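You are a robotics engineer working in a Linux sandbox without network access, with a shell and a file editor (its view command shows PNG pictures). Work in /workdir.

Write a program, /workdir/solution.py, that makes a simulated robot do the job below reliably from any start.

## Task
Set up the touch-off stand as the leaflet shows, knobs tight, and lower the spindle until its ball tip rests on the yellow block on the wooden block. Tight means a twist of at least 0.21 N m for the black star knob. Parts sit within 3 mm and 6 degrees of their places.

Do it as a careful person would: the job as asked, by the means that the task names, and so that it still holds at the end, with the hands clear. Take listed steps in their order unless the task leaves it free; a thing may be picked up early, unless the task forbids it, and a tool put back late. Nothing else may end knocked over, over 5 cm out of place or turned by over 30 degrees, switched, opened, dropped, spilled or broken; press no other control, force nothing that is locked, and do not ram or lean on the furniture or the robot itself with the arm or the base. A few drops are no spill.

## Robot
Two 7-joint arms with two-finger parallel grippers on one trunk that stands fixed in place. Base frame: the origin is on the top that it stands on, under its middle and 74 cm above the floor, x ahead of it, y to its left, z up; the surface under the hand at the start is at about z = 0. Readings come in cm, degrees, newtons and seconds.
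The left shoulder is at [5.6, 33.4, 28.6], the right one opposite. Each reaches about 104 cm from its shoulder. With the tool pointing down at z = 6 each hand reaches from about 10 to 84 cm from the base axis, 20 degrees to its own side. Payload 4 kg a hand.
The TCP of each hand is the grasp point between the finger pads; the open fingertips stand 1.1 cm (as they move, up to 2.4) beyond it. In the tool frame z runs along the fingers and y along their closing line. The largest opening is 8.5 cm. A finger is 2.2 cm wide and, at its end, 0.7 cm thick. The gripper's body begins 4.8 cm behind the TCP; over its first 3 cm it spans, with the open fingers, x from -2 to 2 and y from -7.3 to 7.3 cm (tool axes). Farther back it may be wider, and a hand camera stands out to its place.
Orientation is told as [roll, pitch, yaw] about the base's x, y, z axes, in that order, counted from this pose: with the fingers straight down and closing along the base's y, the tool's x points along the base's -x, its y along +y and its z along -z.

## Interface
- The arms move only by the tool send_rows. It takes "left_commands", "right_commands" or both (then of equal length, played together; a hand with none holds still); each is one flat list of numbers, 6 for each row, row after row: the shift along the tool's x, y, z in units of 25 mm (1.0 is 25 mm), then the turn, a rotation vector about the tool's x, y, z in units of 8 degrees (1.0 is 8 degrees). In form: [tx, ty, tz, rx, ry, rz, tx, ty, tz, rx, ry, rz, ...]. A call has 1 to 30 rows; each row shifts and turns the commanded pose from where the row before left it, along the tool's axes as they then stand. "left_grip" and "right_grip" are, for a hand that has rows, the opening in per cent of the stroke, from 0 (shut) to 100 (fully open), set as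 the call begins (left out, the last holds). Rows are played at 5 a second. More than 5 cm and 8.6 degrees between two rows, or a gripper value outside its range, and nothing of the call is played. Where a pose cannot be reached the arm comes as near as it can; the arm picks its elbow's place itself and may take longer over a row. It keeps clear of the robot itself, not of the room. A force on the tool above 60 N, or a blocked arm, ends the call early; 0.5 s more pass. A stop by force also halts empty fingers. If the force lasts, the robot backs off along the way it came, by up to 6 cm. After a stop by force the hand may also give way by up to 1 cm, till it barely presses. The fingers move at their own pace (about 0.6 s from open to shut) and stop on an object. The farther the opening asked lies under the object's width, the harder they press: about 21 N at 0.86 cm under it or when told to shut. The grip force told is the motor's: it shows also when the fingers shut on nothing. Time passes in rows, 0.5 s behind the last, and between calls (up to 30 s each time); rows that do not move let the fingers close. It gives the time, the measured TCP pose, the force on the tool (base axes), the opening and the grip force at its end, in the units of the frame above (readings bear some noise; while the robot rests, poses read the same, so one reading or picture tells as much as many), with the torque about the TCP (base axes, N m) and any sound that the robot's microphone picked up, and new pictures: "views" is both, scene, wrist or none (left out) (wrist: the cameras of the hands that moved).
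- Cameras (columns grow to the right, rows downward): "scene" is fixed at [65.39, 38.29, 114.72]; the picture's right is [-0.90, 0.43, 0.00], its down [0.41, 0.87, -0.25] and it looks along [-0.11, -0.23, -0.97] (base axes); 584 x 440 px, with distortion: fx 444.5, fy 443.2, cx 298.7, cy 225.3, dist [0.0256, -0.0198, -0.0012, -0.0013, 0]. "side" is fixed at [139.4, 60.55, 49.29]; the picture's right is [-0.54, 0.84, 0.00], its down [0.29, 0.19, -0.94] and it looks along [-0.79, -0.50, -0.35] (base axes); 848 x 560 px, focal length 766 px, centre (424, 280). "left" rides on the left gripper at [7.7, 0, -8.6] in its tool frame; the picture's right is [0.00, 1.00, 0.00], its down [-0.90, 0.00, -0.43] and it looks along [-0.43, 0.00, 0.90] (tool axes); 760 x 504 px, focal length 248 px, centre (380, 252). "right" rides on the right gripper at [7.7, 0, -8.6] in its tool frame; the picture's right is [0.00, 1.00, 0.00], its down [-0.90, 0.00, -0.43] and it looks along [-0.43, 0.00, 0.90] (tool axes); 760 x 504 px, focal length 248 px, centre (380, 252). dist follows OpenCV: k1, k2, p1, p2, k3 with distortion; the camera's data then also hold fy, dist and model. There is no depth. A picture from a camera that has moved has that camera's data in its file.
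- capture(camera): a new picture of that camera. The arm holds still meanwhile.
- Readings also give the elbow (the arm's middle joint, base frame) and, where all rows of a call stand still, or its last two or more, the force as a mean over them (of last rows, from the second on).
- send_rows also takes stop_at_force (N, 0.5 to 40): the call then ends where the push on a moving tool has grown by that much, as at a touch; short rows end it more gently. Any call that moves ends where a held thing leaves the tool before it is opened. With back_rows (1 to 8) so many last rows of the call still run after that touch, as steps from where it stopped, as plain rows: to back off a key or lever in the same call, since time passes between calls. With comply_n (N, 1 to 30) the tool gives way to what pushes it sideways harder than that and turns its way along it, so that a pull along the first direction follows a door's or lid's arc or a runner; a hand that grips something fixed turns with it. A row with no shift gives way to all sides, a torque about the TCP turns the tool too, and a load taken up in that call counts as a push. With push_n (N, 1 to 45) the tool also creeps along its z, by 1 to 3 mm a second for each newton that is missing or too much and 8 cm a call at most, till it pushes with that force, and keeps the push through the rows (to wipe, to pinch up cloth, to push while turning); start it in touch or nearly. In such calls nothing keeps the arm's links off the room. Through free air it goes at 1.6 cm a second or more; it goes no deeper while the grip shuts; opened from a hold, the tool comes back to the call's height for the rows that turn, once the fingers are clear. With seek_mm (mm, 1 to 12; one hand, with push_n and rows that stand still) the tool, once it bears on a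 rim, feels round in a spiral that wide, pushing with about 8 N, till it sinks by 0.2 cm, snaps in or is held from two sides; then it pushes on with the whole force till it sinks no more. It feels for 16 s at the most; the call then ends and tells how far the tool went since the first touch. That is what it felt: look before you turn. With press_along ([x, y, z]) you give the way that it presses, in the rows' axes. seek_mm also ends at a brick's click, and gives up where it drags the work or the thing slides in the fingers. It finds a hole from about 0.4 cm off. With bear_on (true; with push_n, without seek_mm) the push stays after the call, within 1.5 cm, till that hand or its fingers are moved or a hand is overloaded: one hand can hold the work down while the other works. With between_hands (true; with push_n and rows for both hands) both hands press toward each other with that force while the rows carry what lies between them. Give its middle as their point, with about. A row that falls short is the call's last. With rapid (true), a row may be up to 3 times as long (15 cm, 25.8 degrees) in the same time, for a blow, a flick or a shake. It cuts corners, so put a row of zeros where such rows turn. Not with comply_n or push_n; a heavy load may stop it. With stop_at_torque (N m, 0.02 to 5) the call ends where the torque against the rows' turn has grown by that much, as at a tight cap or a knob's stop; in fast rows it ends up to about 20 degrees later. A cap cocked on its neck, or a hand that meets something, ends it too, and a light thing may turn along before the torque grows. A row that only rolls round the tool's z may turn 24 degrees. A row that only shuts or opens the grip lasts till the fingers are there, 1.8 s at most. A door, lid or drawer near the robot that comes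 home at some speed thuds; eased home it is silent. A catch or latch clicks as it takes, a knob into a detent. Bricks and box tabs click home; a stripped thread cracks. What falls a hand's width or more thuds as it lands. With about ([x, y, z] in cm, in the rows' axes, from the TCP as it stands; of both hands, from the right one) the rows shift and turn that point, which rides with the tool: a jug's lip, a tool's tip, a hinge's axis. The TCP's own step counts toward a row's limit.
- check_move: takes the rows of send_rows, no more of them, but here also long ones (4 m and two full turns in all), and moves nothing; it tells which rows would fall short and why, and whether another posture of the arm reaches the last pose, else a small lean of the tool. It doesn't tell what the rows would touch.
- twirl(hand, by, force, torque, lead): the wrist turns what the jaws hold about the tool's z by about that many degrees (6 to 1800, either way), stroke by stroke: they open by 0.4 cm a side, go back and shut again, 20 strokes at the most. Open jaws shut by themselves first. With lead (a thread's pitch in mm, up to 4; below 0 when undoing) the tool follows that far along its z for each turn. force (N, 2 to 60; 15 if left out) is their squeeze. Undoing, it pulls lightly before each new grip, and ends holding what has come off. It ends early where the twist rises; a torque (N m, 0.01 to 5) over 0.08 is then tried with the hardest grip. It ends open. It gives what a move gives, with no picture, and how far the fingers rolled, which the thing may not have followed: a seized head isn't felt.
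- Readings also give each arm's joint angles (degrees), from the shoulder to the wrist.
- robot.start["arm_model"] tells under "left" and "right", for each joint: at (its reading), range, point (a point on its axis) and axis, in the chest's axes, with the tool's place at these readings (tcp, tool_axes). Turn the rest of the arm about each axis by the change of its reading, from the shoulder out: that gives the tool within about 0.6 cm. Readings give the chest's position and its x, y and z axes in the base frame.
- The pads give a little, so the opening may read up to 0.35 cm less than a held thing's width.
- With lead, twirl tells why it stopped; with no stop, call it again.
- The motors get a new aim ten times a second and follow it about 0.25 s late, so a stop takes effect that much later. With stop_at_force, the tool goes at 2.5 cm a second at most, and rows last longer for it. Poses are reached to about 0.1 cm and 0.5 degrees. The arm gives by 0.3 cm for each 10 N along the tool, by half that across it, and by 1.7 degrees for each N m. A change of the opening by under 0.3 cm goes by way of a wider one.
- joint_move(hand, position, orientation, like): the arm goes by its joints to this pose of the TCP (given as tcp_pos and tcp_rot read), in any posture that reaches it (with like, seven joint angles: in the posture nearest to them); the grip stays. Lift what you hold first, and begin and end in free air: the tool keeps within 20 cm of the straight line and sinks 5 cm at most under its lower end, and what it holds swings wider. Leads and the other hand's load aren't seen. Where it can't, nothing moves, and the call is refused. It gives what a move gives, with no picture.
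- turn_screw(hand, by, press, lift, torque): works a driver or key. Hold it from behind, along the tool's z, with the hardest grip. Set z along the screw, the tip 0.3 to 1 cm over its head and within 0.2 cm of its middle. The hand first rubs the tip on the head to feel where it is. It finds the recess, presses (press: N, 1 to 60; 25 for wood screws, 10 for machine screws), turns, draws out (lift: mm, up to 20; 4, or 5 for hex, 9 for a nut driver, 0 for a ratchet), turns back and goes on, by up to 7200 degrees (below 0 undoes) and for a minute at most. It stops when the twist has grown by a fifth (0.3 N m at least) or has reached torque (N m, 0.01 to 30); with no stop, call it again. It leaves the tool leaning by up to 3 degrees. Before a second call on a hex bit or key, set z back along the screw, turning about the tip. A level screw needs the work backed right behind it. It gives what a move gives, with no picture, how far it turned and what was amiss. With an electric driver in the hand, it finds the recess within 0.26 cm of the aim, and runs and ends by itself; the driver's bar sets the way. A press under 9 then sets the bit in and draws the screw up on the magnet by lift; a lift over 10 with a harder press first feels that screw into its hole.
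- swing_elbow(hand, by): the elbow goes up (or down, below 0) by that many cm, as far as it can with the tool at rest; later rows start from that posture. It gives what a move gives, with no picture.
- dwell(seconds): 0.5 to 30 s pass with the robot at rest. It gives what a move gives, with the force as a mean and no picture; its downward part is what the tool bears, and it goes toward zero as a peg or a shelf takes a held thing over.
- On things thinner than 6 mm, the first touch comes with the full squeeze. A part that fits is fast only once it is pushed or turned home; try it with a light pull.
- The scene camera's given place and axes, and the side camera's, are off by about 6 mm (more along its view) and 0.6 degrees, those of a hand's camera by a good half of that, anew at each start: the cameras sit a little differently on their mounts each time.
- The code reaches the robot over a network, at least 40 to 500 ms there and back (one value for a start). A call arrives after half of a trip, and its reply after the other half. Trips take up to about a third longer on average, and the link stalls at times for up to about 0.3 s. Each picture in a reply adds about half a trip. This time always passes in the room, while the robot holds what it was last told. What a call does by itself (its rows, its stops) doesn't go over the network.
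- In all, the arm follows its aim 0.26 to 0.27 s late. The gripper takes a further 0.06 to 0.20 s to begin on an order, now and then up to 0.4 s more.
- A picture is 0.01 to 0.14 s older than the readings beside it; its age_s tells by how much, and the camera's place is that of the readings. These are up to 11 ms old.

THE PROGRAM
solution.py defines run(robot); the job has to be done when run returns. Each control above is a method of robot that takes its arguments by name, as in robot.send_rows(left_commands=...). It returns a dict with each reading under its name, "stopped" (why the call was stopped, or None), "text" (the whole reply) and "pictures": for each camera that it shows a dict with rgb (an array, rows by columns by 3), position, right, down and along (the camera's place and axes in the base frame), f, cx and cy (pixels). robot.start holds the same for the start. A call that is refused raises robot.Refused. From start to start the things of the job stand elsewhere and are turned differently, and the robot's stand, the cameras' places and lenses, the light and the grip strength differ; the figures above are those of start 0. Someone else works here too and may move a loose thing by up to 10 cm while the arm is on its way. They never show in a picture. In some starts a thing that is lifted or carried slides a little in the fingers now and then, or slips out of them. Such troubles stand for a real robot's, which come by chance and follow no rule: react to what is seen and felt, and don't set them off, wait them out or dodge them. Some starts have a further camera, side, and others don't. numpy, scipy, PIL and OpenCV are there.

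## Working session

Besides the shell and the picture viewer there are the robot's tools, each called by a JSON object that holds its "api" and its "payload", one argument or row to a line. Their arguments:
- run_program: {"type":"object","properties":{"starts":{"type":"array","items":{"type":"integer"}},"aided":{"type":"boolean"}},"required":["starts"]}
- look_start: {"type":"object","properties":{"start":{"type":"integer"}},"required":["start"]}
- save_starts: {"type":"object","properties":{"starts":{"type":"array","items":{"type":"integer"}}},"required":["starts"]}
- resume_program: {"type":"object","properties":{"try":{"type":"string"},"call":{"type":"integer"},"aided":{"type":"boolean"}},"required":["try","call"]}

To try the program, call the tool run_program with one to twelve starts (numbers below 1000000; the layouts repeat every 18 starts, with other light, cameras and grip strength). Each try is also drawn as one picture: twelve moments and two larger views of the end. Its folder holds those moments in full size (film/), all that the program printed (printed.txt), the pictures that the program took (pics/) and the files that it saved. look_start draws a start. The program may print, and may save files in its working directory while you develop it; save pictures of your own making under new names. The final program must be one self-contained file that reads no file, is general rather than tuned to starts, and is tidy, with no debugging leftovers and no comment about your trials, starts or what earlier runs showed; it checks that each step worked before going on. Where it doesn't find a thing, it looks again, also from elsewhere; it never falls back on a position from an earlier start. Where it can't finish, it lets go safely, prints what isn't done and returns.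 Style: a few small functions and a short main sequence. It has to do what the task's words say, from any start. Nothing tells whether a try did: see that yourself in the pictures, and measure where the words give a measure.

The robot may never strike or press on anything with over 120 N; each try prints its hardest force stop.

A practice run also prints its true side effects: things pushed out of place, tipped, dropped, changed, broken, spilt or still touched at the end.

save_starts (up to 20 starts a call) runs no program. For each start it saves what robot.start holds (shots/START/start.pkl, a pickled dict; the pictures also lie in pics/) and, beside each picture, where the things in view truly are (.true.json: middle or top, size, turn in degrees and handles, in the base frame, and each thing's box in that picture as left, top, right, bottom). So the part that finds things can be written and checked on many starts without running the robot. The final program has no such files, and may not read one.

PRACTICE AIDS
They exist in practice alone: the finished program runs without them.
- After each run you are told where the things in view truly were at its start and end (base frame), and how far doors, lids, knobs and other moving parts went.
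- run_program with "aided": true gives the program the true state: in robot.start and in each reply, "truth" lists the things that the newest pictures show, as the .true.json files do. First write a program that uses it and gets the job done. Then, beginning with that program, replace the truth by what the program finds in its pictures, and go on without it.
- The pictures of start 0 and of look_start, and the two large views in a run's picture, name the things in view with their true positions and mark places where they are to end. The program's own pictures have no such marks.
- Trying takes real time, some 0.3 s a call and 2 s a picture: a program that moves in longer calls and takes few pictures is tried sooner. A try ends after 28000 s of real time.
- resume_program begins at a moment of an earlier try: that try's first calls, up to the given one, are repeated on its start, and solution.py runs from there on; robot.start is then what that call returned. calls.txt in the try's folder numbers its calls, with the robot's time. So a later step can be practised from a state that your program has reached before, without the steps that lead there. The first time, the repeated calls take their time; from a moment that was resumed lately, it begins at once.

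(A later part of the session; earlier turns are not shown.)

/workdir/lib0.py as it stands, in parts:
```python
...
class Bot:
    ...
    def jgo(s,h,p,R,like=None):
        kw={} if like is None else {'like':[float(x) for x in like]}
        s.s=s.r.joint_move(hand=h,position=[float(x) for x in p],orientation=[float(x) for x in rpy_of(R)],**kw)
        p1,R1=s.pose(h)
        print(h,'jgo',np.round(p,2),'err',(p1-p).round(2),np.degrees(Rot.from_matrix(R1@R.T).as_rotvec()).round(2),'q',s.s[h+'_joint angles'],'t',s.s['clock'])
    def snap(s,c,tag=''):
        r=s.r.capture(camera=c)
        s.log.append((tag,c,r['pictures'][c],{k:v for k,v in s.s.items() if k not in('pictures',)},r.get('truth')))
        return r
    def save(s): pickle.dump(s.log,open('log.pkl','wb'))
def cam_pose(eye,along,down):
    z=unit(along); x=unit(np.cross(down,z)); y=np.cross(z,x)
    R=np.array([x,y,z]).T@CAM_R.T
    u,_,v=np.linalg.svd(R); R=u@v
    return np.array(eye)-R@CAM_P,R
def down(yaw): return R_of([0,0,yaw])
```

View /workdir/tmp/a.png

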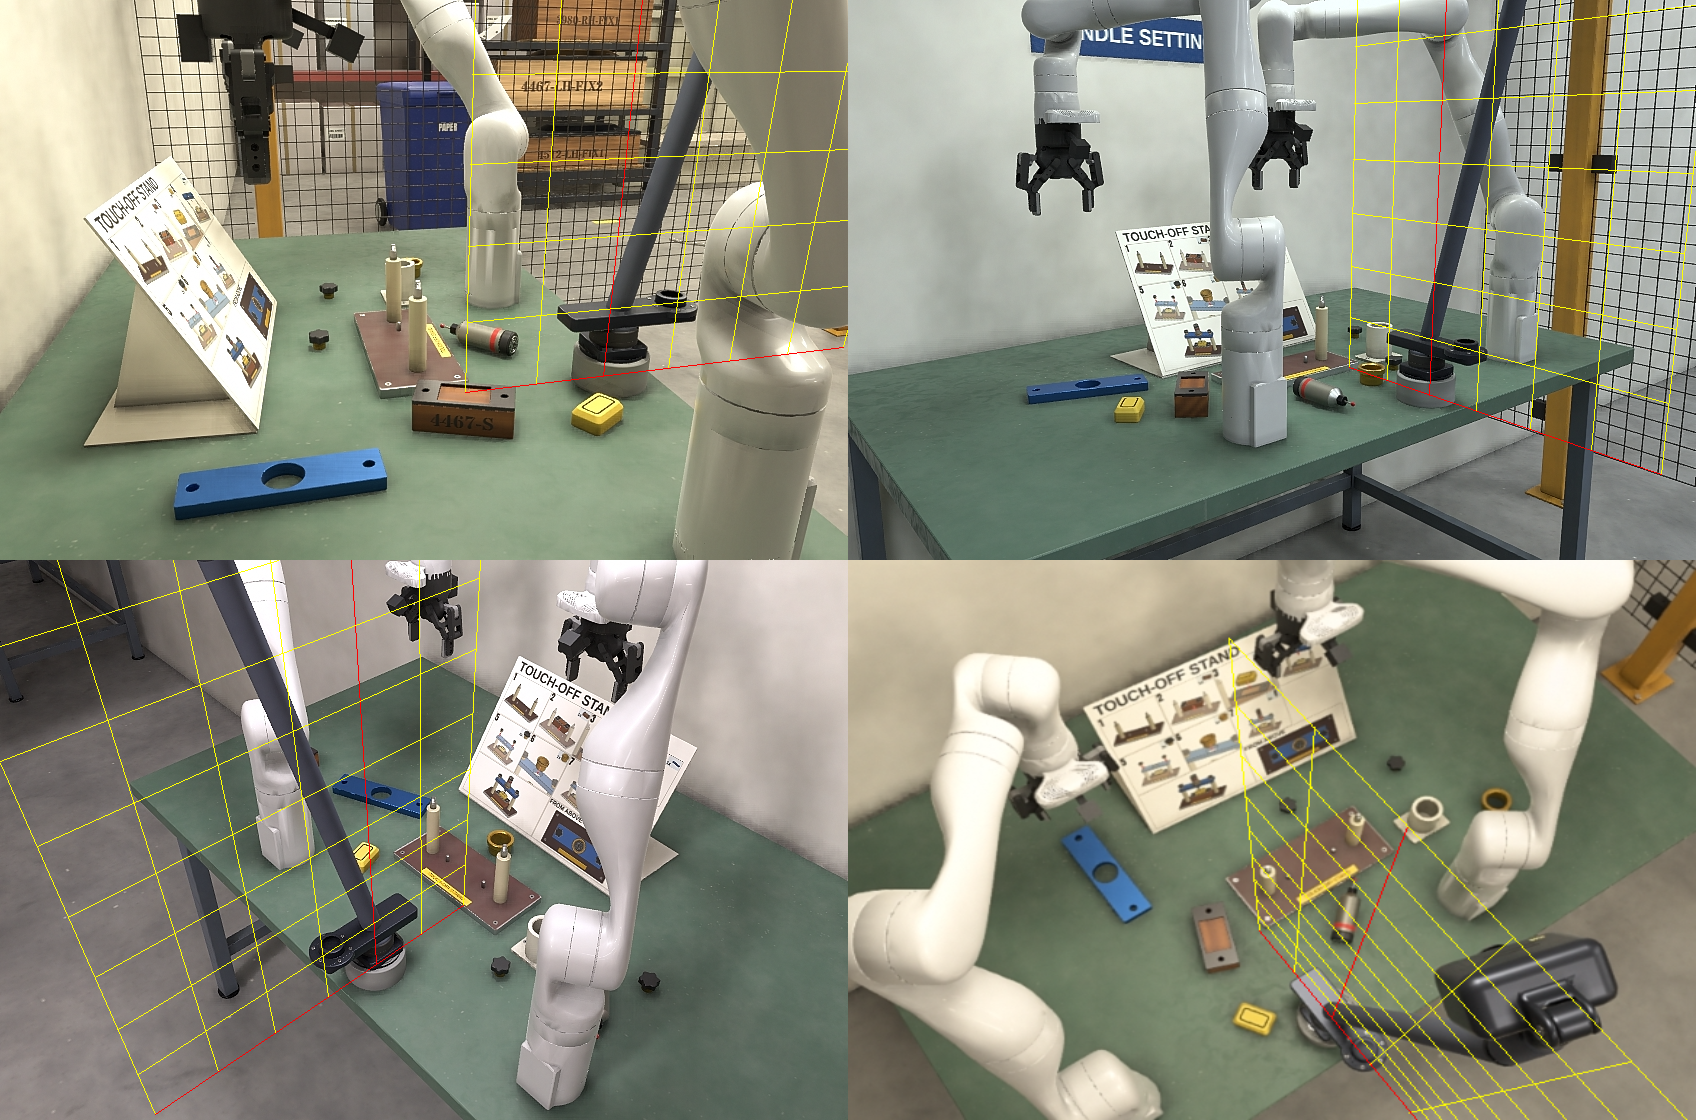

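View /workdir/tmp/b.png

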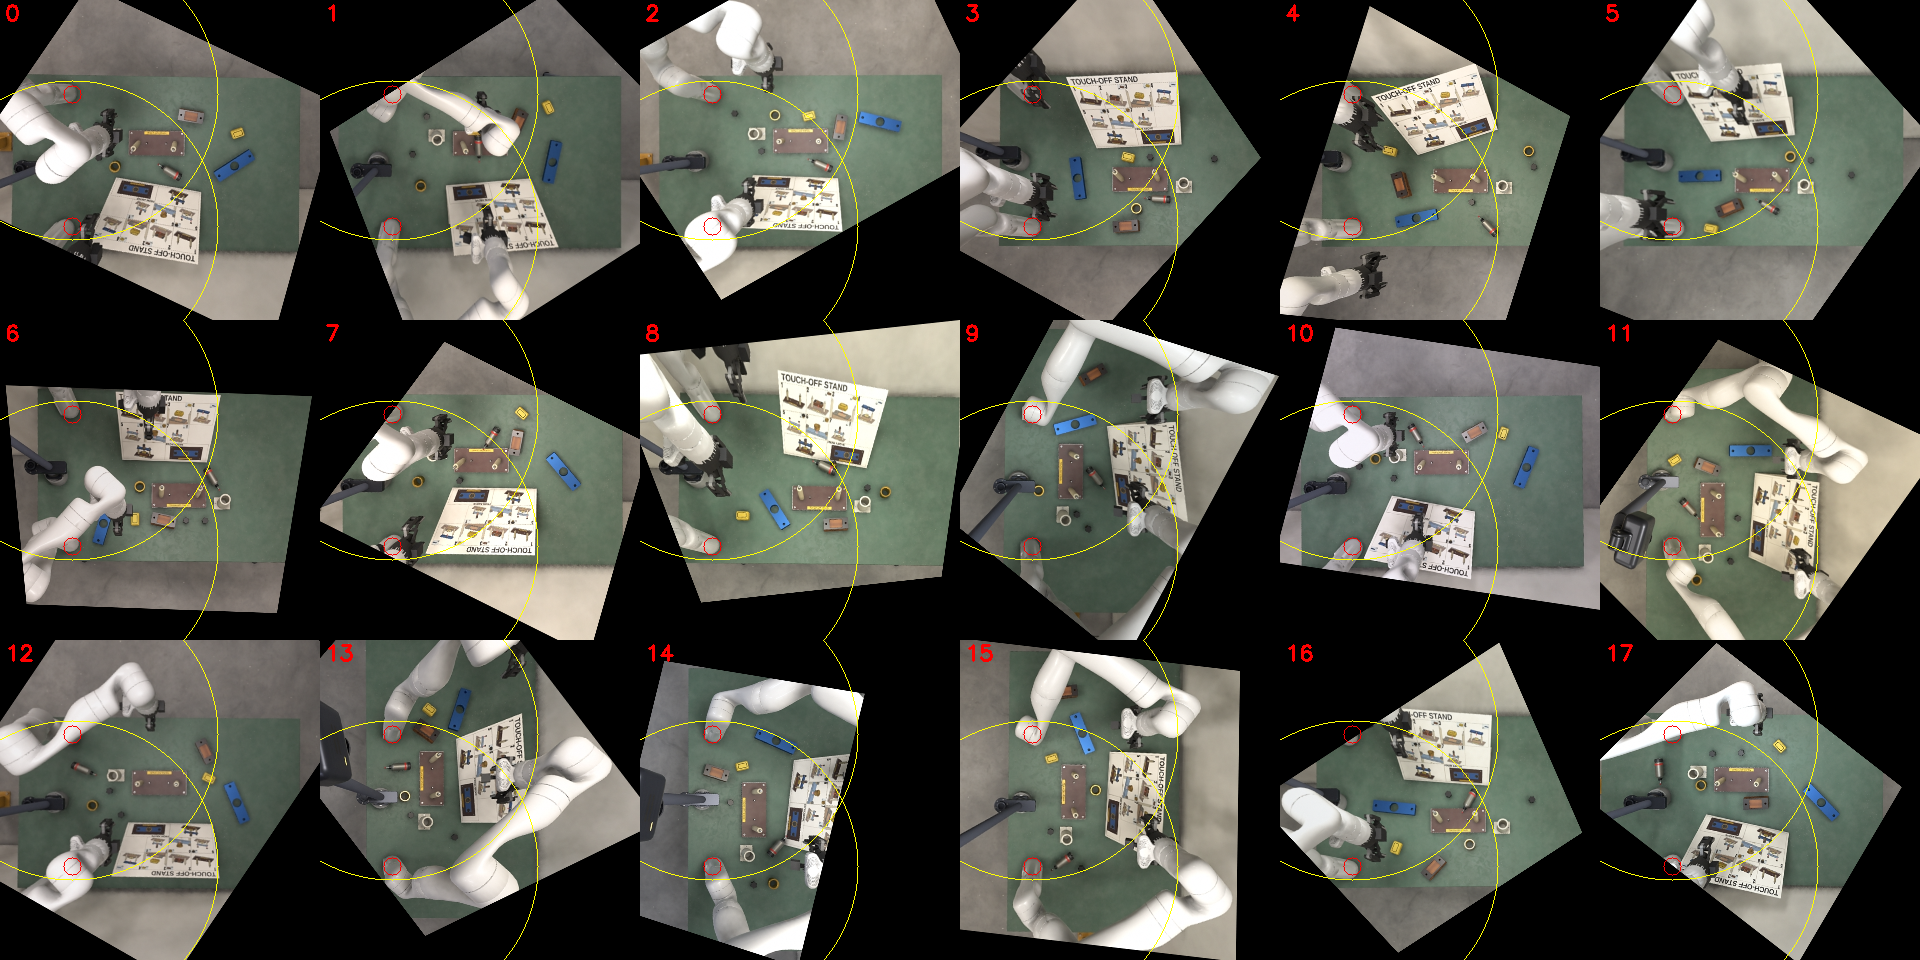

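```bash
cd /workdir
cat > tmp/kin.py <<'E'
import pickle,numpy as np
from scipy.spatial.transform import Rotation as Rot
np.set_printoptions(precision=3,suppress=True,linewidth=150)
for i in (0,9):
  s=pickle.load(open(f'shots/{i}/start.pkl','rb'))
  for h in ('left','right'):
    m=s['arm_model'][h]; A=np.array(m['axis']);P=np.array(m['point']); q=-np.radians(m['at'])
    R=np.eye(3);t=np.zeros(3)
    print(i,h,s['chest position'])
    for k in range(7):
        print(R@A[k],R@P[k]+t)
        Rk=Rot.from_rotvec(A[k]*q[k]).as_matrix(); t=t+R@(P[k]-Rk@P[k]); R=R@Rk
    print(R@m['tcp']+t,(R@np.array(m['tool_axes']).T).ravel())
E
python3 tmp/kin.py
```

```text
0 left [-0.01, 0.01, 28.58]
[ 0.  0. -1.] [  6.    33.   -12.83]
[0. 1. 0.] [ 6.004 33.539 -0.   ]
[-0.  0.  1.] [ 5.995 34.182 21.04 ]
[ 0.  1. -0.] [ 6.001 33.55  42.082]
[0. 0. 1.] [ 6.    32.91  62.927]
[ 0.  1. -0.] [ 6.002 32.89  73.517]
[0. 0. 1.] [ 6.002 32.879 90.267]
[  6.004  32.878 104.467] [-1. -0.  0.  0. -1.  0.  0.  0.  1.]
0 right [-0.01, 0.01, 28.58]
[0. 0. 1.] [  6.   -33.   -12.83]
[-0.  1.  0.] [  6.    -33.541   0.   ]
[-0.  0. -1.] [  5.997 -34.178  21.041]
[-0.  1. -0.] [  5.999 -33.534  42.081]
[-0. -0. -1.] [  6.006 -32.901  62.919]
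[ 0.  1. -0.] [  6.004 -32.879  73.516]
[-0. -0. -1.] [  6.004 -32.863  90.256]
[  6.006 -32.863 104.466] [-1. -0.  0.  0. -1.  0.  0.  0.  1.]
9 left [0.01, 0.0, 28.58]
[ 0.  0. -1.] [  6.    33.   -12.83]
[-0.  1.  0.] [ 6.001 33.535  0.   ]
[-0.  0.  1.] [ 6.002 34.172 21.038]
[-0.  1. -0.] [ 6.005 33.537 42.084]
[-0.  0.  1.] [ 6.009 32.897 62.923]
[-0.  1. -0.] [ 6.003 32.88  73.521]
[-0. -0.  1.] [ 6.006 32.866 90.271]
[  6.002  32.864 104.471] [-1.  0. -0. -0. -1. -0. -0. -0.  1.]
9 right [0.01, 0.0, 28.58]
[0. 0. 1.] [  6.   -33.   -12.83]
[0. 1. 0.] [  6.    -33.532   0.   ]
[-0. -0. -1.] [  5.997 -34.179  21.036]
[-0.  1. -0.] [  5.997 -33.537  42.079]
[ 0. -0. -1.] [  5.996 -32.898  62.921]
[ 0.  1. -0.] [  5.996 -32.888  73.516]
[ 0.  0. -1.] [  5.992 -32.863  90.256]
[  5.988 -32.856 104.466] [-1.  0. -0. -0. -1. -0. -0. -0.  1.]
```

```bash
cd /workdir; cat >> lib0.py <<'E'

UPPER,FORE,HAND=42.08,31.44,30.95
SH={'left':np.array([6,33,28.57]),'right':np.array([6,-33,28.57])}
SG={'left':np.array([-1,1,1,1,1,1,1]),'right':np.array([1,1,-1,1,-1,1,-1])}
LIM=np.radians([175,126,175,145,175,117,175])
def Rz(a):
    a=np.asarray(a,float);c,s,o=np.cos(a),np.sin(a),0*a
    return np.stack([c,-s,o,s,c,o,o,o,o+1],-1).reshape(*a.shape,3,3)
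def Ry(a):
    a=np.asarray(a,float);c,s,o=np.cos(a),np.sin(a),0*a
    return np.stack([c,o,s,o,o+1,o,-s,o,c],-1).reshape(*a.shape,3,3)
def zyz(R,s):
    return np.array([np.arctan2(s*R[1,2],s*R[0,2]),s*np.arccos(np.clip(R[2,2],-1,1)),np.arctan2(s*R[2,1],-s*R[2,0])])
def iks(h,p,R,sw=(0,20,-20,40,-40)):
    w=p-R[:,2]*HAND-SH[h];d=np.linalg.norm(w);c=(d*d-UPPER**2-FORE**2)/(2*UPPER*FORE)
    if abs(c)>1: return []
    t4=np.arccos(c);al=np.arctan2(FORE*np.sin(t4),UPPER+FORE*c);out=[]
    for s in np.radians(sw):
        U=Rz(np.arctan2(w[1],w[0]))@Ry(np.arccos(w[2]/d))@Rz(s)@Ry(-al)
        W=(U@Ry(t4)).T@R@np.diag([-1,-1,1])
        for a in (1,-1):
            for b in (1,-1):
                t=np.r_[zyz(U,a),t4,zyz(W,b)]
                if (abs(t)<LIM-.05).all(): out.append((abs(s),np.degrees(t)*SG[h]))
    return out
def jg(b,h,p,R):
    p=np.array(p,float);q0=np.array(b.s[h+'_joint angles'])
    c=iks(h,p,R)
    if not c: print('no ik',p); return False
    q=min(c,key=lambda x:x[0]*200+abs(x[1]-q0)@[1,1,1,1,1,1,.3])[1]
    try: b.jgo(h,p,R,q); print('   like',q.round(1))
    except Exception as e: print('REFUSED',e); return False
    if b.s['stopped']: print(b.s['stopped'])
    return True
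E
cat > solution.py <<'E'
import sys; sys.path.insert(0,'/workdir')
from lib0 import *
def run(robot):
    b=Bot(robot)
    T={}
    for t in robot.start['truth']:
        if t['centre'][0]<80: T[t['name'].split()[-1] if 'block' not in t['name'] else t['name'].split()[1]]=t
    print(list(T))
    jg(b,'left',[35,15,45],down(0))
    # the left hand, seen by the right camera
    p,R=cam_pose([35,-15,55],[0,1,0],[0,0,-1])
    jg(b,'right',[37,-25,45],down(0))
    if jg(b,'right',p,R):
        for yaw in (0,90):
            jg(b,'left',[35,15,45],down(yaw))
            for g in (100,47,0):
                b.s=robot.send_rows(left_commands=[0]*6*5,left_grip=g); b.snap('right','hand'); b.snap('left','own')
    jg(b,'left',[30,22,50],down(0))
    jg(b,'right',[37,-25,35],down(0))
    for name,c in [('stand',[54,-10,0])]+[(n,T[n]['centre']) for n in ('bridge','wooden','bushing','spindle','setting','knob')]+[('cup',[76,-12,0])]:
        for yaw in (-120,-45,30,105):
            R=down(yaw); c=np.array(c,float)
            z=15 if name!='stand' else 18
            p=np.r_[c[:2],z]+R[:,0]*(-1 if name!='cup' else 1)
            if name in('setting','knob') : p[1]-=4
            if jg(b,'right',p,R): b.snap('right',name)
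    b.save()
E
```

```text
(no output)
```

{"api": "run_program", "payload": {
  "starts": [3],
  "aided": true
}}

```text
start 3: the program ran to its end; ended at 231 s after 61 calls; force stops 0; side effects: none; picture: runs/003_start3/film.png
truly, at the start (base frame, cm): small wooden block middle [53.7, -32.7, 2.1], turned -176.0 degrees; yellow setting block middle [54.2, 1.3, 1.2], turned -14.0 degrees; blue bridge middle [29.3, -8.9, 0.8], turned 98.0 degrees; brass guide bushing middle [58.6, -24.1, 1.6], turned -4.0 degrees; bench spindle middle [68.5, -19.2, 1.8], turned 86.0 degrees; black star knob middle [96.4, 0.3, 1.2], turned -19.0 degrees; black star knob middle [65.0, 1.2, 1.2], turned -3.0 degrees; touch-off leaflet middle [58.9, 16.6, 13.3], turned 2.0 degrees
truly, at the end (base frame, cm): small wooden block middle [53.7, -32.7, 2.1], turned -176.0 degrees; yellow setting block middle [54.2, 1.3, 1.2], turned -14.0 degrees; blue bridge middle [29.3, -8.9, 0.8], turned 98.0 degrees; brass guide bushing middle [58.6, -24.1, 1.6], turned -4.0 degrees; bench spindle middle [68.5, -19.2, 1.8], turned 86.0 degrees; black star knob middle [96.4, 0.3, 1.2], turned -19.0 degrees; black star knob middle [65.0, 1.2, 1.2], turned -3.0 degrees; touch-off leaflet middle [58.9, 16.6, 13.3], turned 2.0 degrees
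err [-0.02 -0.01  0.  ] [-0.03  0.1   0.1 ] q [11.2, 38.2, 1.2, 81.8, -0.8, 60.1, -84.8] t 135.7
   like [ 10.7  38.2  -0.   81.7  -0.   60.1 -85.7]
right jgo [ 68.   -20.07  15.  ] err [-0.03 -0.02 -0.02] [-0.09  0.05 -0.2 ] q [11.3, 51.9, -0.9, 54.0, 0.9, 74.2, 47.7] t 143.4
   like [11.8 51.9 -0.  54.  -0.  74.1 48.2]
right jgo [ 69.21 -19.91  15.  ] err [-0.03 -0.06 -0.04] [ 0.07  0.07 -0.1 ] q [11.6, 53.9, 0.2, 49.9, -0.2, 76.3, 123.5] t 148.2
   like [ 11.7  53.9  -0.   49.8  -0.   76.4 123.3]
right jgo [ 69.37 -18.7   15.  ] err [-0.04  0.01 -0.02] [-0.17 -0.1   0.2 ] q [13.4, 54.5, 2.1, 48.5, -1.6, 77.0, -161.6] t 163.5
   like [  12.7   54.6   -0.    48.2   -0.    77.2 -162.7]
right jgo [ 68.24 -18.23  15.  ] err [ 0.01 -0.03  0.01] [ 0.   0.  -0.2] q [13.2, 52.9, -0.2, 51.8, 0.2, 75.2, -88.5] t 168.3
   like [ 13.3  52.9  -0.   51.8  -0.   75.3 -88.3]
right jgo [53.7  -3.57 15.  ] err [-0.04  0.01 -0.01] [ 0.05  0.09 -0.2 ] q [30.6, 41.7, -1.8, 75.0, 1.2, 63.3, 27.4] t 175.1
   like [31.7 41.6 -0.  75.  -0.  63.4 28.3]
right jgo [54.91 -3.41 15.  ] err [ 0.02 -0.04  0.  ] [ 0.07 -0.07 -0.1 ] q [29.5, 43.1, -2.8, 72.2, 2.0, 64.7, 102.5] t 179.9
   like [ 31.2  43.   -0.   72.2  -0.   64.8 103.8]
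right jgo [55.07 -2.2  15.  ] err [-0.04  0.07  0.04] [ 0.05 -0.09 -0.  ] q [18.4, 47.3, -28.1, 69.4, 21.9, 68.3, 163.3] t 184.0
   like [ 18.7  46.3 -26.9  70.1  20.7  68.2 163.9]
right jgo [53.94 -1.73 15.  ] err [-0.01 -0.01  0.  ] [ 0.03 -0.1   0.2 ] q [33.5, 43.0, 0.9, 72.2, -0.6, 64.7, -107.3] t 198.6
   like [  33.1   43.1   -0.    72.    -0.    64.9 -108.1]
right jgo [64.5  -3.67 15.  ] err [ 0.   -0.02  0.01] [-0.14 -0.04 -0.1 ] q [26.0, 55.5, -1.5, 46.3, 1.3, 78.2, 32.7] t 206.6
   like [26.6 55.5 -0.  46.4 -0.  78.1 33.4]
right jgo [65.71 -3.51 15.  ] err [-0.05 -0.01 -0.04] [-0.07 -0.07  0.  ] q [25.6, 57.6, -2.1, 41.9, 1.8, 80.4, 108.0] t 211.4
   like [ 26.3  57.7  -0.   41.6  -0.   80.7 108.7]
right jgo [65.87 -2.3  15.  ] err [ 0.05 -0.01  0.03] [-0.05  0.09  0.1 ] q [33.7, 59.9, 23.1, 38.7, -19.9, 84.1, -169.3] t 226.4
   like [  33.5   60.2   22.4   38.6  -19.5   83.6 -169.7]
right jgo [64.74 -1.83 15.  ] err [ 0.03  0.05 -0.06] [-0.05  0.19 -0.1 ] q [28.2, 57.8, 1.2, 41.4, -1.0, 81.0, -102.5] t 230.8
   like [  27.9   57.5   -0.    42.1   -0.    80.4 -102.9]
no ik [ 76.5       -11.1339746  15.       ]
no ik [ 75.29289322 -11.29289322  15.        ]
no ik [ 75.1339746 -12.5        15.       ]
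no ik [ 76.25881905 -12.96592583  15.        ]
```

```bash
cd /workdir; grep -c . runs/003_start3/printed.txt; grep -E "REFUSED|no ik|stop" runs/003_start3/printed.txt; ls -la --time-style=full-iso runs/003_start3/ solution.py; cat > tmp/v.py <<'E'
import pickle,cv2,numpy as np,sys
log=pickle.load(open('runs/003_start3/log.pkl','rb'))
print([l[0] for l in log])
H=[l for l in log if l[0]=='hand']; O=[l for l in log if l[0]=='own']
def proj(p,P):
    d=np.array(P,float)-p['position']; x=d@p['right']/(d@p['along']); y=d@p['down']/(d@p['along'])
    return np.c_[x*p['f']+p['cx'],y*p['f']+p['cy']]
out=[]
for l in (H[0],H[3],H[4],H[5]):
    p=l[2]; tcp=np.array(l[3]['left_tcp_pos'])
    X,Z=np.meshgrid(np.arange(-12,12,.05),np.arange(35,-4,-.05))
    uv=proj(p,tcp+np.c_[X.ravel(),0*X.ravel(),Z.ravel()]).astype(np.float32).reshape(*X.shape,2)
    im=cv2.remap(p['rgb'][:,:,::-1],uv[...,0],uv[...,1],cv2.INTER_CUBIC)
    im=(255*(im/255)**.6).astype(np.uint8)
    for x in range(-12,12,2):
        for z in range(-4,35,2): cv2.circle(im,(int((x+12)*20),int((35-z)*20)),2 if x and z%10 else 3,(0,0,255) if x==0 or z%10==0 else (0,255,255),-1)
    out.append(im); print(l[3]['left_grip_width'])
cv2.imwrite('tmp/a.png',np.hstack(out))
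cv2.imwrite('tmp/b.png',np.hstack([l[2]['rgb'][200:,100:660,::-1] for l in O[:3]]))
E
python3 tmp/v.py
```

```text
70
REFUSED it found no way there; nothing moved
no ik [ 76.5       -11.1339746  15.       ]
no ik [ 75.29289322 -11.29289322  15.        ]
no ik [ 75.1339746 -12.5        15.       ]
no ik [ 76.25881905 -12.96592583  15.        ]
-rw-r--r-- 1 agent agent 1215 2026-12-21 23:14:01.381542333 +0000 solution.py

runs/003_start3/:
total 32940
drwxr-xr-x 4 agent agent     4096 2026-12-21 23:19:19.929553312 +0000 .
drwxr-xr-x 4 agent agent     4096 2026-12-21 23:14:26.689543205 +0000 ..
-rw-r--r-- 1 agent agent     1197 1970-01-01 00:00:00.000000000 +0000 calls.txt
drwxr-xr-x 2 agent agent     4096 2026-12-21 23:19:19.889553310 +0000 film
-rw-r--r-- 1 agent agent  1396009 1970-01-01 00:00:00.000000000 +0000 film.png
-rw-r--r-- 1 agent agent 32298215 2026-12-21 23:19:03.633552750 +0000 log.pkl
drwxr-xr-x 2 agent agent     4096 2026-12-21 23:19:03.544103680 +0000 pics
-rw-r--r-- 1 agent agent     6012 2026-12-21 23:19:03.569552748 +0000 printed.txt
-rw-r--r-- 1 agent agent     1215 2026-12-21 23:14:26.697553320 +0000 solution.py
['stand', 'stand', 'stand', 'stand', 'bridge', 'bridge', 'bridge', 'bridge', 'wooden', 'wooden', 'wooden', 'wooden', 'bushing', 'bushing', 'bushing', 'bushing', 'spindle', 'spindle', 'spindle', 'spindle', 'setting', 'setting', 'setting', 'setting', 'knob', 'knob', 'knob', 'knob']Traceback (most recent call last):
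  File "/workdir/tmp/v.py", line 9, in <module>
    for l in (H[0],H[3],H[4],H[5]):
              ~^^^
IndexError: list index out of range
```

View /workdir/tmp/a.png

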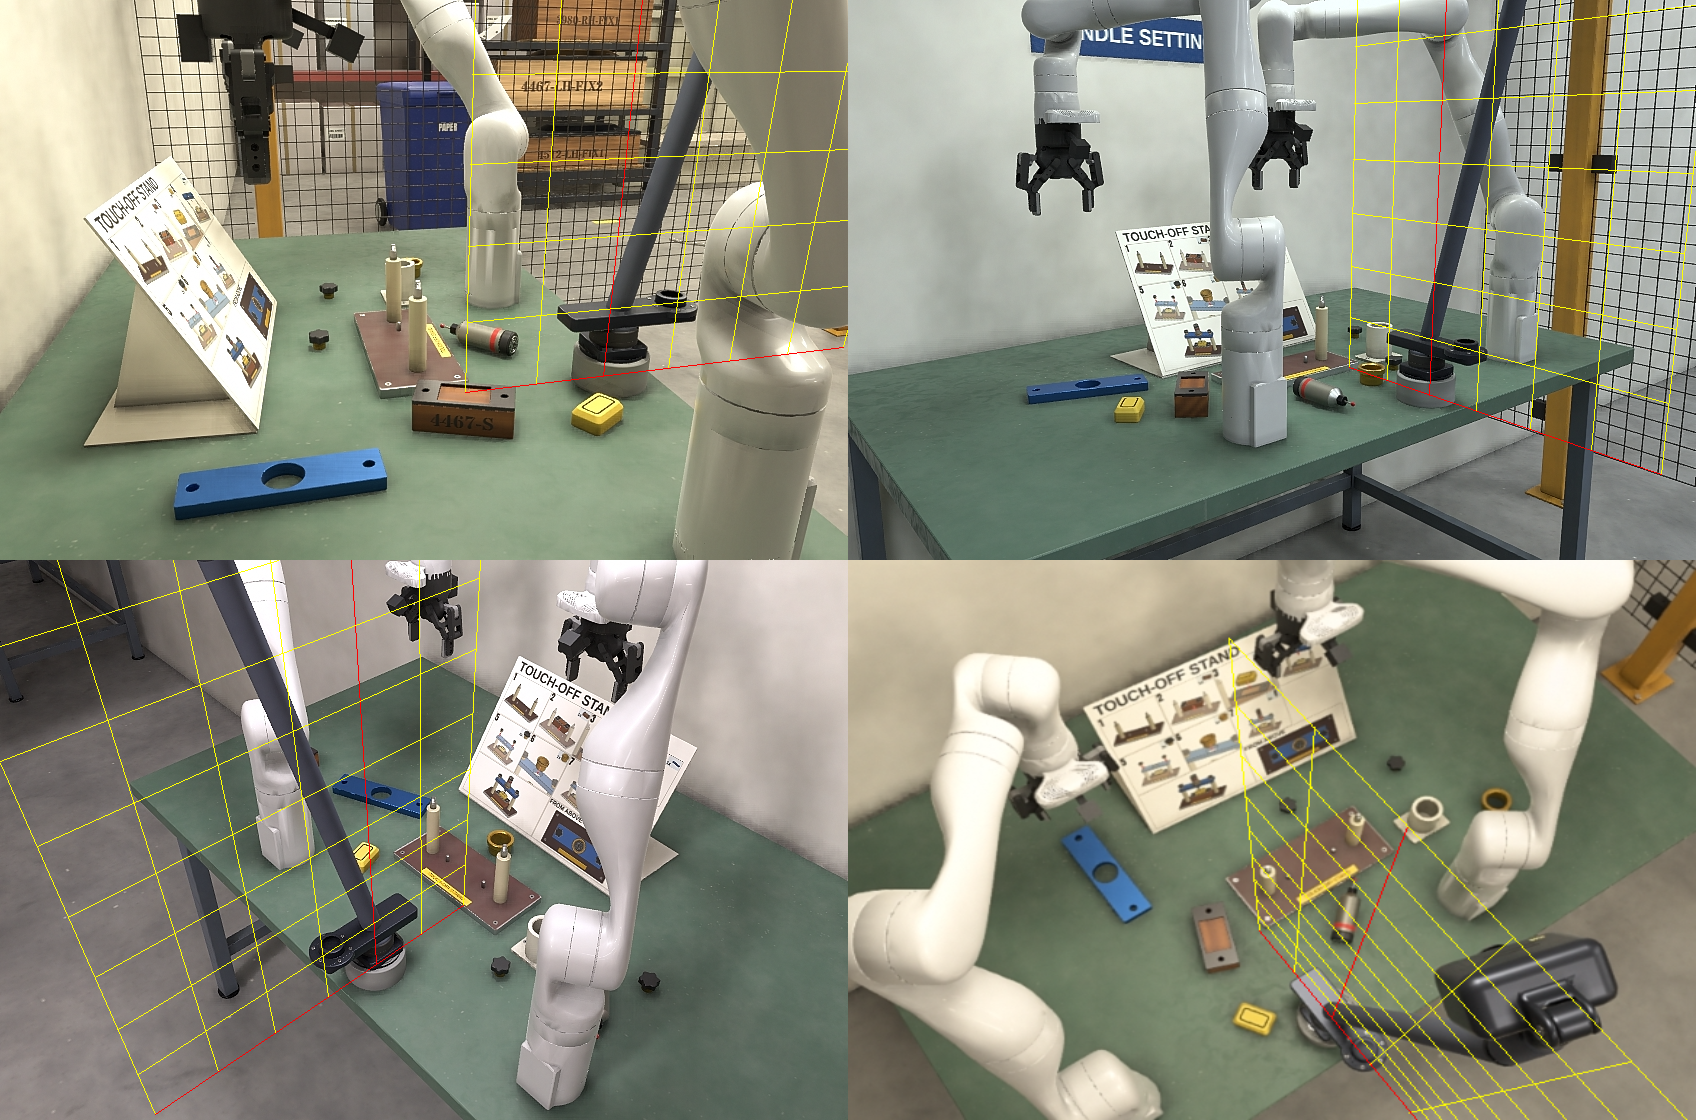

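```bash
cd /workdir; head -5 runs/003_start3/printed.txt | cut -c1-200; cat > tmp/v.py <<'E'
import pickle,cv2,numpy as np,sys,json
log=pickle.load(open('runs/003_start3/log.pkl','rb'))
def proj(p,P):
    d=np.array(P,float).reshape(-1,3)-p['position']; x=d@p['right']/(d@p['along']); y=d@p['down']/(d@p['along'])
    return np.c_[x*p['f']+p['cx'],y*p['f']+p['cy']]
C={'wooden':([53.7,-32.7,2.1],90),'bushing':([58.6,-24.1,1.6],45),'spindle':([68.5,-19.2,1.8],85),'setting':([54.2,1.3,1.2],50),'knob':([65,1.2,1.2],32)}
rows=[]
for n,(c,r) in C.items():
    row=[]
    for l in log:
        if l[0]==n:
            u=proj(l[2],c)[0]
            row.append(cv2.resize(cv2.getRectSubPix(l[2]['rgb'],(2*r,2*r),tuple(u))[:,:,::-1],(340,340),interpolation=cv2.INTER_CUBIC))
    rows.append(np.hstack(row))
cv2.imwrite('tmp/a.png',np.vstack(rows))
ims=[l[2]['rgb'][:400,:,::-1] for l in log if l[0] in('stand','bridge')]
cv2.imwrite('tmp/b.png',np.vstack([np.hstack(ims[:2]),np.hstack([ims[2],ims[5]])]))
E
python3 tmp/v.py
```

```text
['wooden', 'setting', 'bridge', 'bushing', 'spindle', 'knob', 'leaflet']
left jgo [35. 15. 45.] err [-0.01 -0.02  0.03] [0.  0.1 0. ] q [29.1, 4.5, -2.9, 75.6, 0.2, 100.0, 148.1] t 2.0
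   like [ 31.8   4.3   0.   75.8   0.   99.9 148.2]
right jgo [ 37. -25.  45.] err [0.02 0.04 0.  ] [-0.1  0.1  0.1] q [113.2, -12.1, 82.6, 80.4, 12.3, 101.1, 151.8] t 3.9
   like [120.  -11.   88.8  78.9  11.3 101.1 151. ]
```

View /workdir/tmp/a.png

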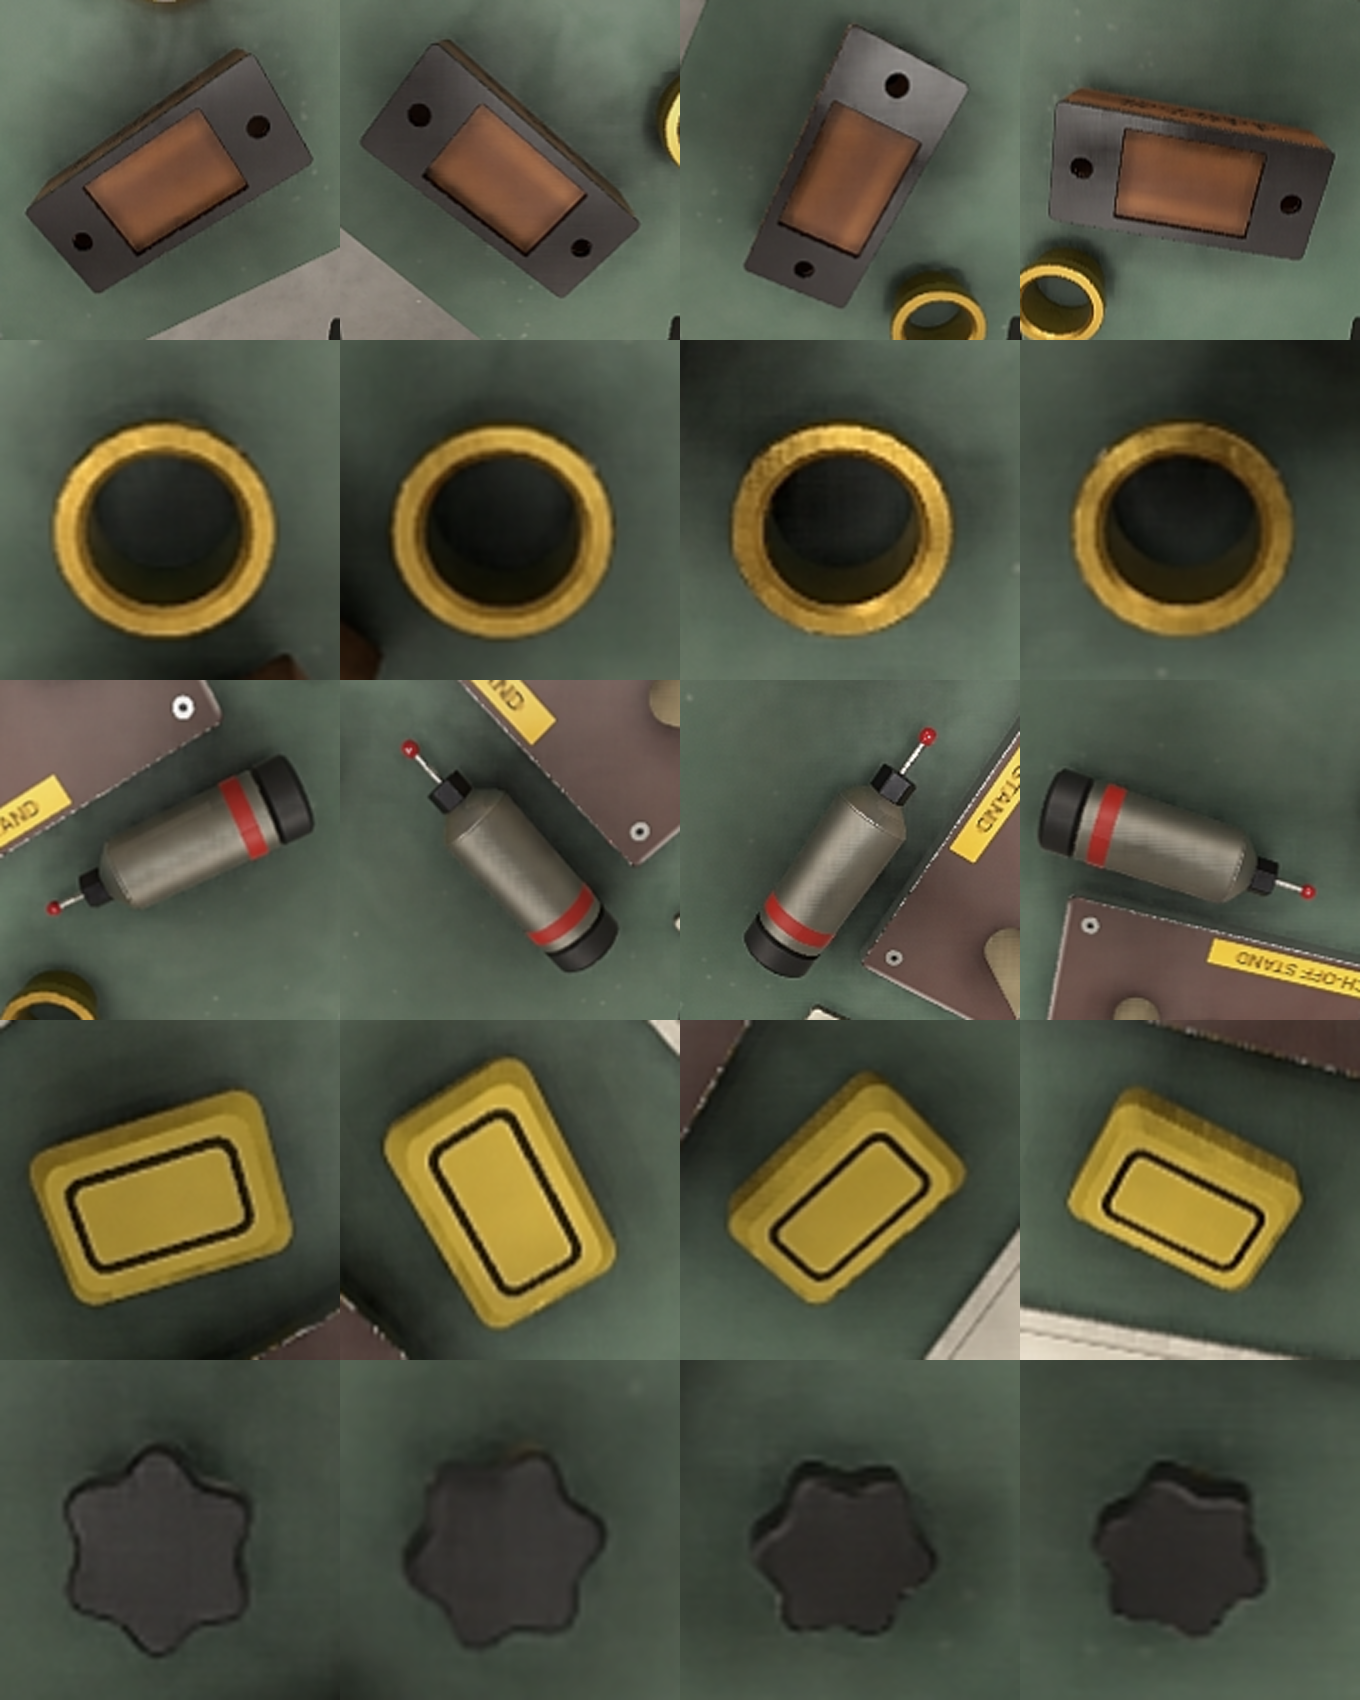

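View /workdir/tmp/b.png

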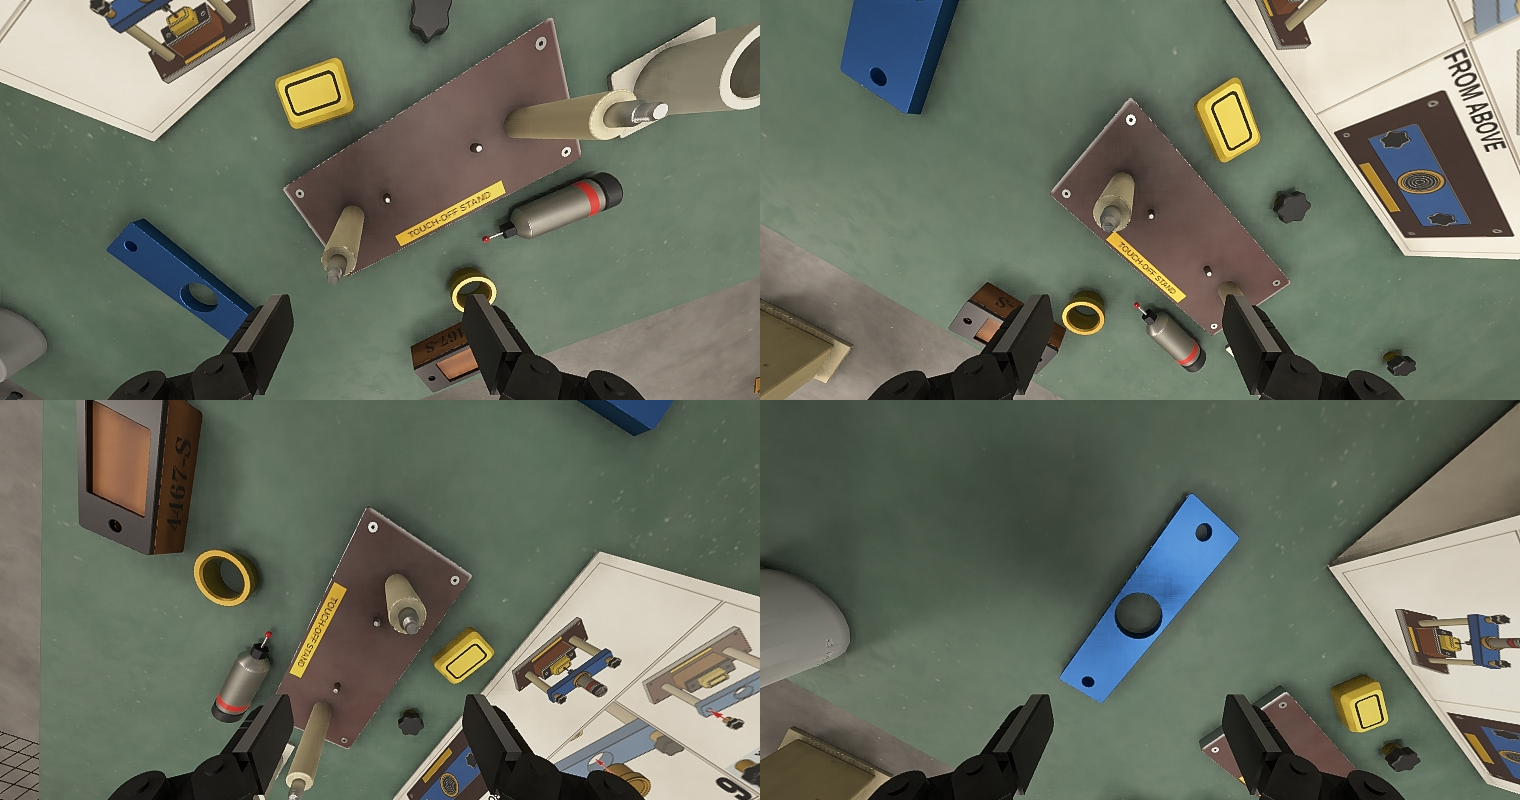

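```bash
cd /workdir
cat > tmp/ba.py <<'E'
import pickle,cv2,numpy as np,sys,itertools
from scipy.optimize import least_squares
from scipy.spatial.transform import Rotation as Rot
np.set_printoptions(precision=3,suppress=True,linewidth=150)
def cam(p,x=np.zeros(7)):
    R=np.array([p['right'],p['down'],p['along']]).T
    return p['position']+R@x[:3],R@Rot.from_rotvec(np.radians(x[3:6])).as_matrix(),p['f']*(1+(x[6] if len(x)>6 else 0)/100)
def proj(p,P,x=np.zeros(7)):
    o,R,f=cam(p,x); d=(np.array(P,float).reshape(-1,3)-o)@R
    return d[:,:2]/d[:,2:]*f+[p['cx'],p['cy']]
def rays(p,uv,x):
    o,R,f=cam(p,x); d=np.c_[(uv-[p['cx'],p['cy']])/f,np.ones(len(uv))]@R.T
    return o,d/np.linalg.norm(d,axis=1)[:,None]
def ba(P):
    sift=cv2.SIFT_create(contrastThreshold=0.015,enable_precise_upscale=True); F=[]
    for p in P:
        g=cv2.cvtColor(p['rgb'],cv2.COLOR_RGB2GRAY); m=np.zeros_like(g); m[:280]=1
        k,d=sift.detectAndCompute(g,m); F.append((np.array([a.pt for a in k]),d))
    M=[]
    def res1(i,j,a,b,x):
        o1,d1=rays(P[i],a,x);o2,d2=rays(P[j],b,x); n=np.cross(d1,d2); s=np.linalg.norm(n,axis=1)
        t=np.einsum('ij,ij->i',np.cross(o2-o1,d2),n)/s**2
        return (n@(o2-o1))/s/np.maximum(t,5)*248,o1+d1*t[:,None],s
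    for i,j in itertools.combinations(range(len(P)),2):
        m=cv2.BFMatcher().knnMatch(F[i][1],F[j][1],k=2); m=np.array([(a.queryIdx,a.trainIdx) for a,b in m if a.distance<.7*b.distance]).reshape(-1,2)
        a,b=F[i][0][m[:,0]],F[j][0][m[:,1]]
        if len(a)<3: continue
        r,X,s=res1(i,j,a,b,np.zeros(7)); k=(abs(r)<12)&(X[:,2]>-3)&(X[:,2]<15)&(s>.15)
        if k.sum()>2: M.append((i,j,a[k],b[k]))
    f=lambda x:np.concatenate([res1(*m,x)[0] for m in M])
    x=np.zeros(7)
    for sc in (2,.5,.3): s=least_squares(f,x,loss='cauchy',f_scale=sc); x=s.x
    print(len(s.fun),'x',x,'med',np.median(abs(s.fun)),'sd',np.sqrt(np.diag(np.linalg.inv(s.jac.T@s.jac)))*.3)
    X=np.vstack([res1(*m,x)[1][abs(res1(*m,x)[0])<.3] for m in M]); h,e=np.histogram(X[:,2],np.arange(-.5,4.5,.1)); print([(round(a+.05,2),int(b)) for a,b in zip(e,h) if b>8])
    return x
if __name__=='__main__':
    log=pickle.load(open('runs/003_start3/log.pkl','rb')); x=ba([l[2] for l in log]); np.save('tmp/x3.npy',x)
E
python3 tmp/ba.py
```

```text
Traceback (most recent call last):
  File "/workdir/tmp/ba.py", line 37, in <module>
    log=pickle.load(open('runs/003_start3/log.pkl','rb')); x=ba([l[2] for l in log]); np.save('tmp/x3.npy',x)
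                                                             ~~^^^^^^^^^^^^^^^^^^^^^
  File "/workdir/tmp/ba.py", line 26, in ba
    a,b=F[i][0][m[:,0]],F[j][0][m[:,1]]
        ~~~~~~~^^^^^^^^
IndexError: arrays used as indices must be of integer (or boolean) type
```

```bash
cd /workdir; sed -i 's/<.7\*b.distance\])/<.7*b.distance],int)/' tmp/ba.py; python3 tmp/ba.py
```

```text
1727 x [ 0.135 -0.127  0.08   0.421  0.054  0.001  0.356] med 0.2969894044464663 sd [0.008 0.272 0.578 0.03  0.015 0.01  0.107]
[(np.float64(-0.35), 18), (np.float64(0.85), 10), (np.float64(0.95), 30), (np.float64(1.05), 189), (np.float64(1.15), 255), (np.float64(1.25), 28), (np.float64(1.35), 13), (np.float64(2.05), 10), (np.float64(2.35), 18), (np.float64(2.45), 13), (np.float64(4.05), 10), (np.float64(4.35), 15)]
```

```bash
cd /workdir; cat > tmp/r.py <<'E'
import sys; sys.path.insert(0,'tmp')
from ba import *
log=pickle.load(open('runs/003_start3/log.pkl','rb')); x=np.load('tmp/x3.npy')
def rect(p,c,ux,uy,w,h,s):
    X,Y=np.meshgrid(np.arange(-w,w,1/s),np.arange(h,-h,-1/s))
    uv=proj(p,np.array(c)+X.reshape(-1,1)*ux+Y.reshape(-1,1)*uy,x).astype(np.float32).reshape(*X.shape,2)
    im=cv2.remap(p['rgb'][:,:,::-1],uv[...,0],uv[...,1],cv2.INTER_CUBIC)
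    for a in range(-int(w),int(w)+1):
        for b in range(-int(h),int(h)+1): cv2.circle(im,(int((a+w)*s),int((h-b)*s)),1 if a and b else 2,(0,0,255) if a%5==0 or b%5==0 else (255,255,0),-1)
    return im
def ax(y): y=np.radians(y); return np.array([np.cos(y),np.sin(y),0]),np.array([-np.sin(y),np.cos(y),0])
if __name__=='__main__':
    L=lambda n,k:[l[2] for l in log if l[0]==n][k]
    a=rect(L('stand',0),[54,-10,1.15],*ax(0),15,7.5,40)
    b=np.hstack([rect(L('wooden',0),[53.7,-32.7,4.1],*ax(-176),7.5,3.5,40),rect(L('spindle',0),[68.5,-19.2,1.8],*ax(-4),7.5,3.5,40)])
    c=np.hstack([rect(L('bridge',1),[29.3,-8.9,1.6],*ax(98),11.5,3.5,40),rect(L('bushing',0),[58.6,-24.1,3.1],*ax(0),3.5,3.5,40)])
    d=np.hstack([rect(L('setting',0),[54.2,1.3,2.4],*ax(-14),4,2.5,80),rect(L('knob',0),[65,1.2,2.4],*ax(-3),3.5,2.5,80)])
    cv2.imwrite('tmp/a.png',np.vstack([a,b,c,d]))
E
python3 tmp/r.py
```

```text
(no output)
```

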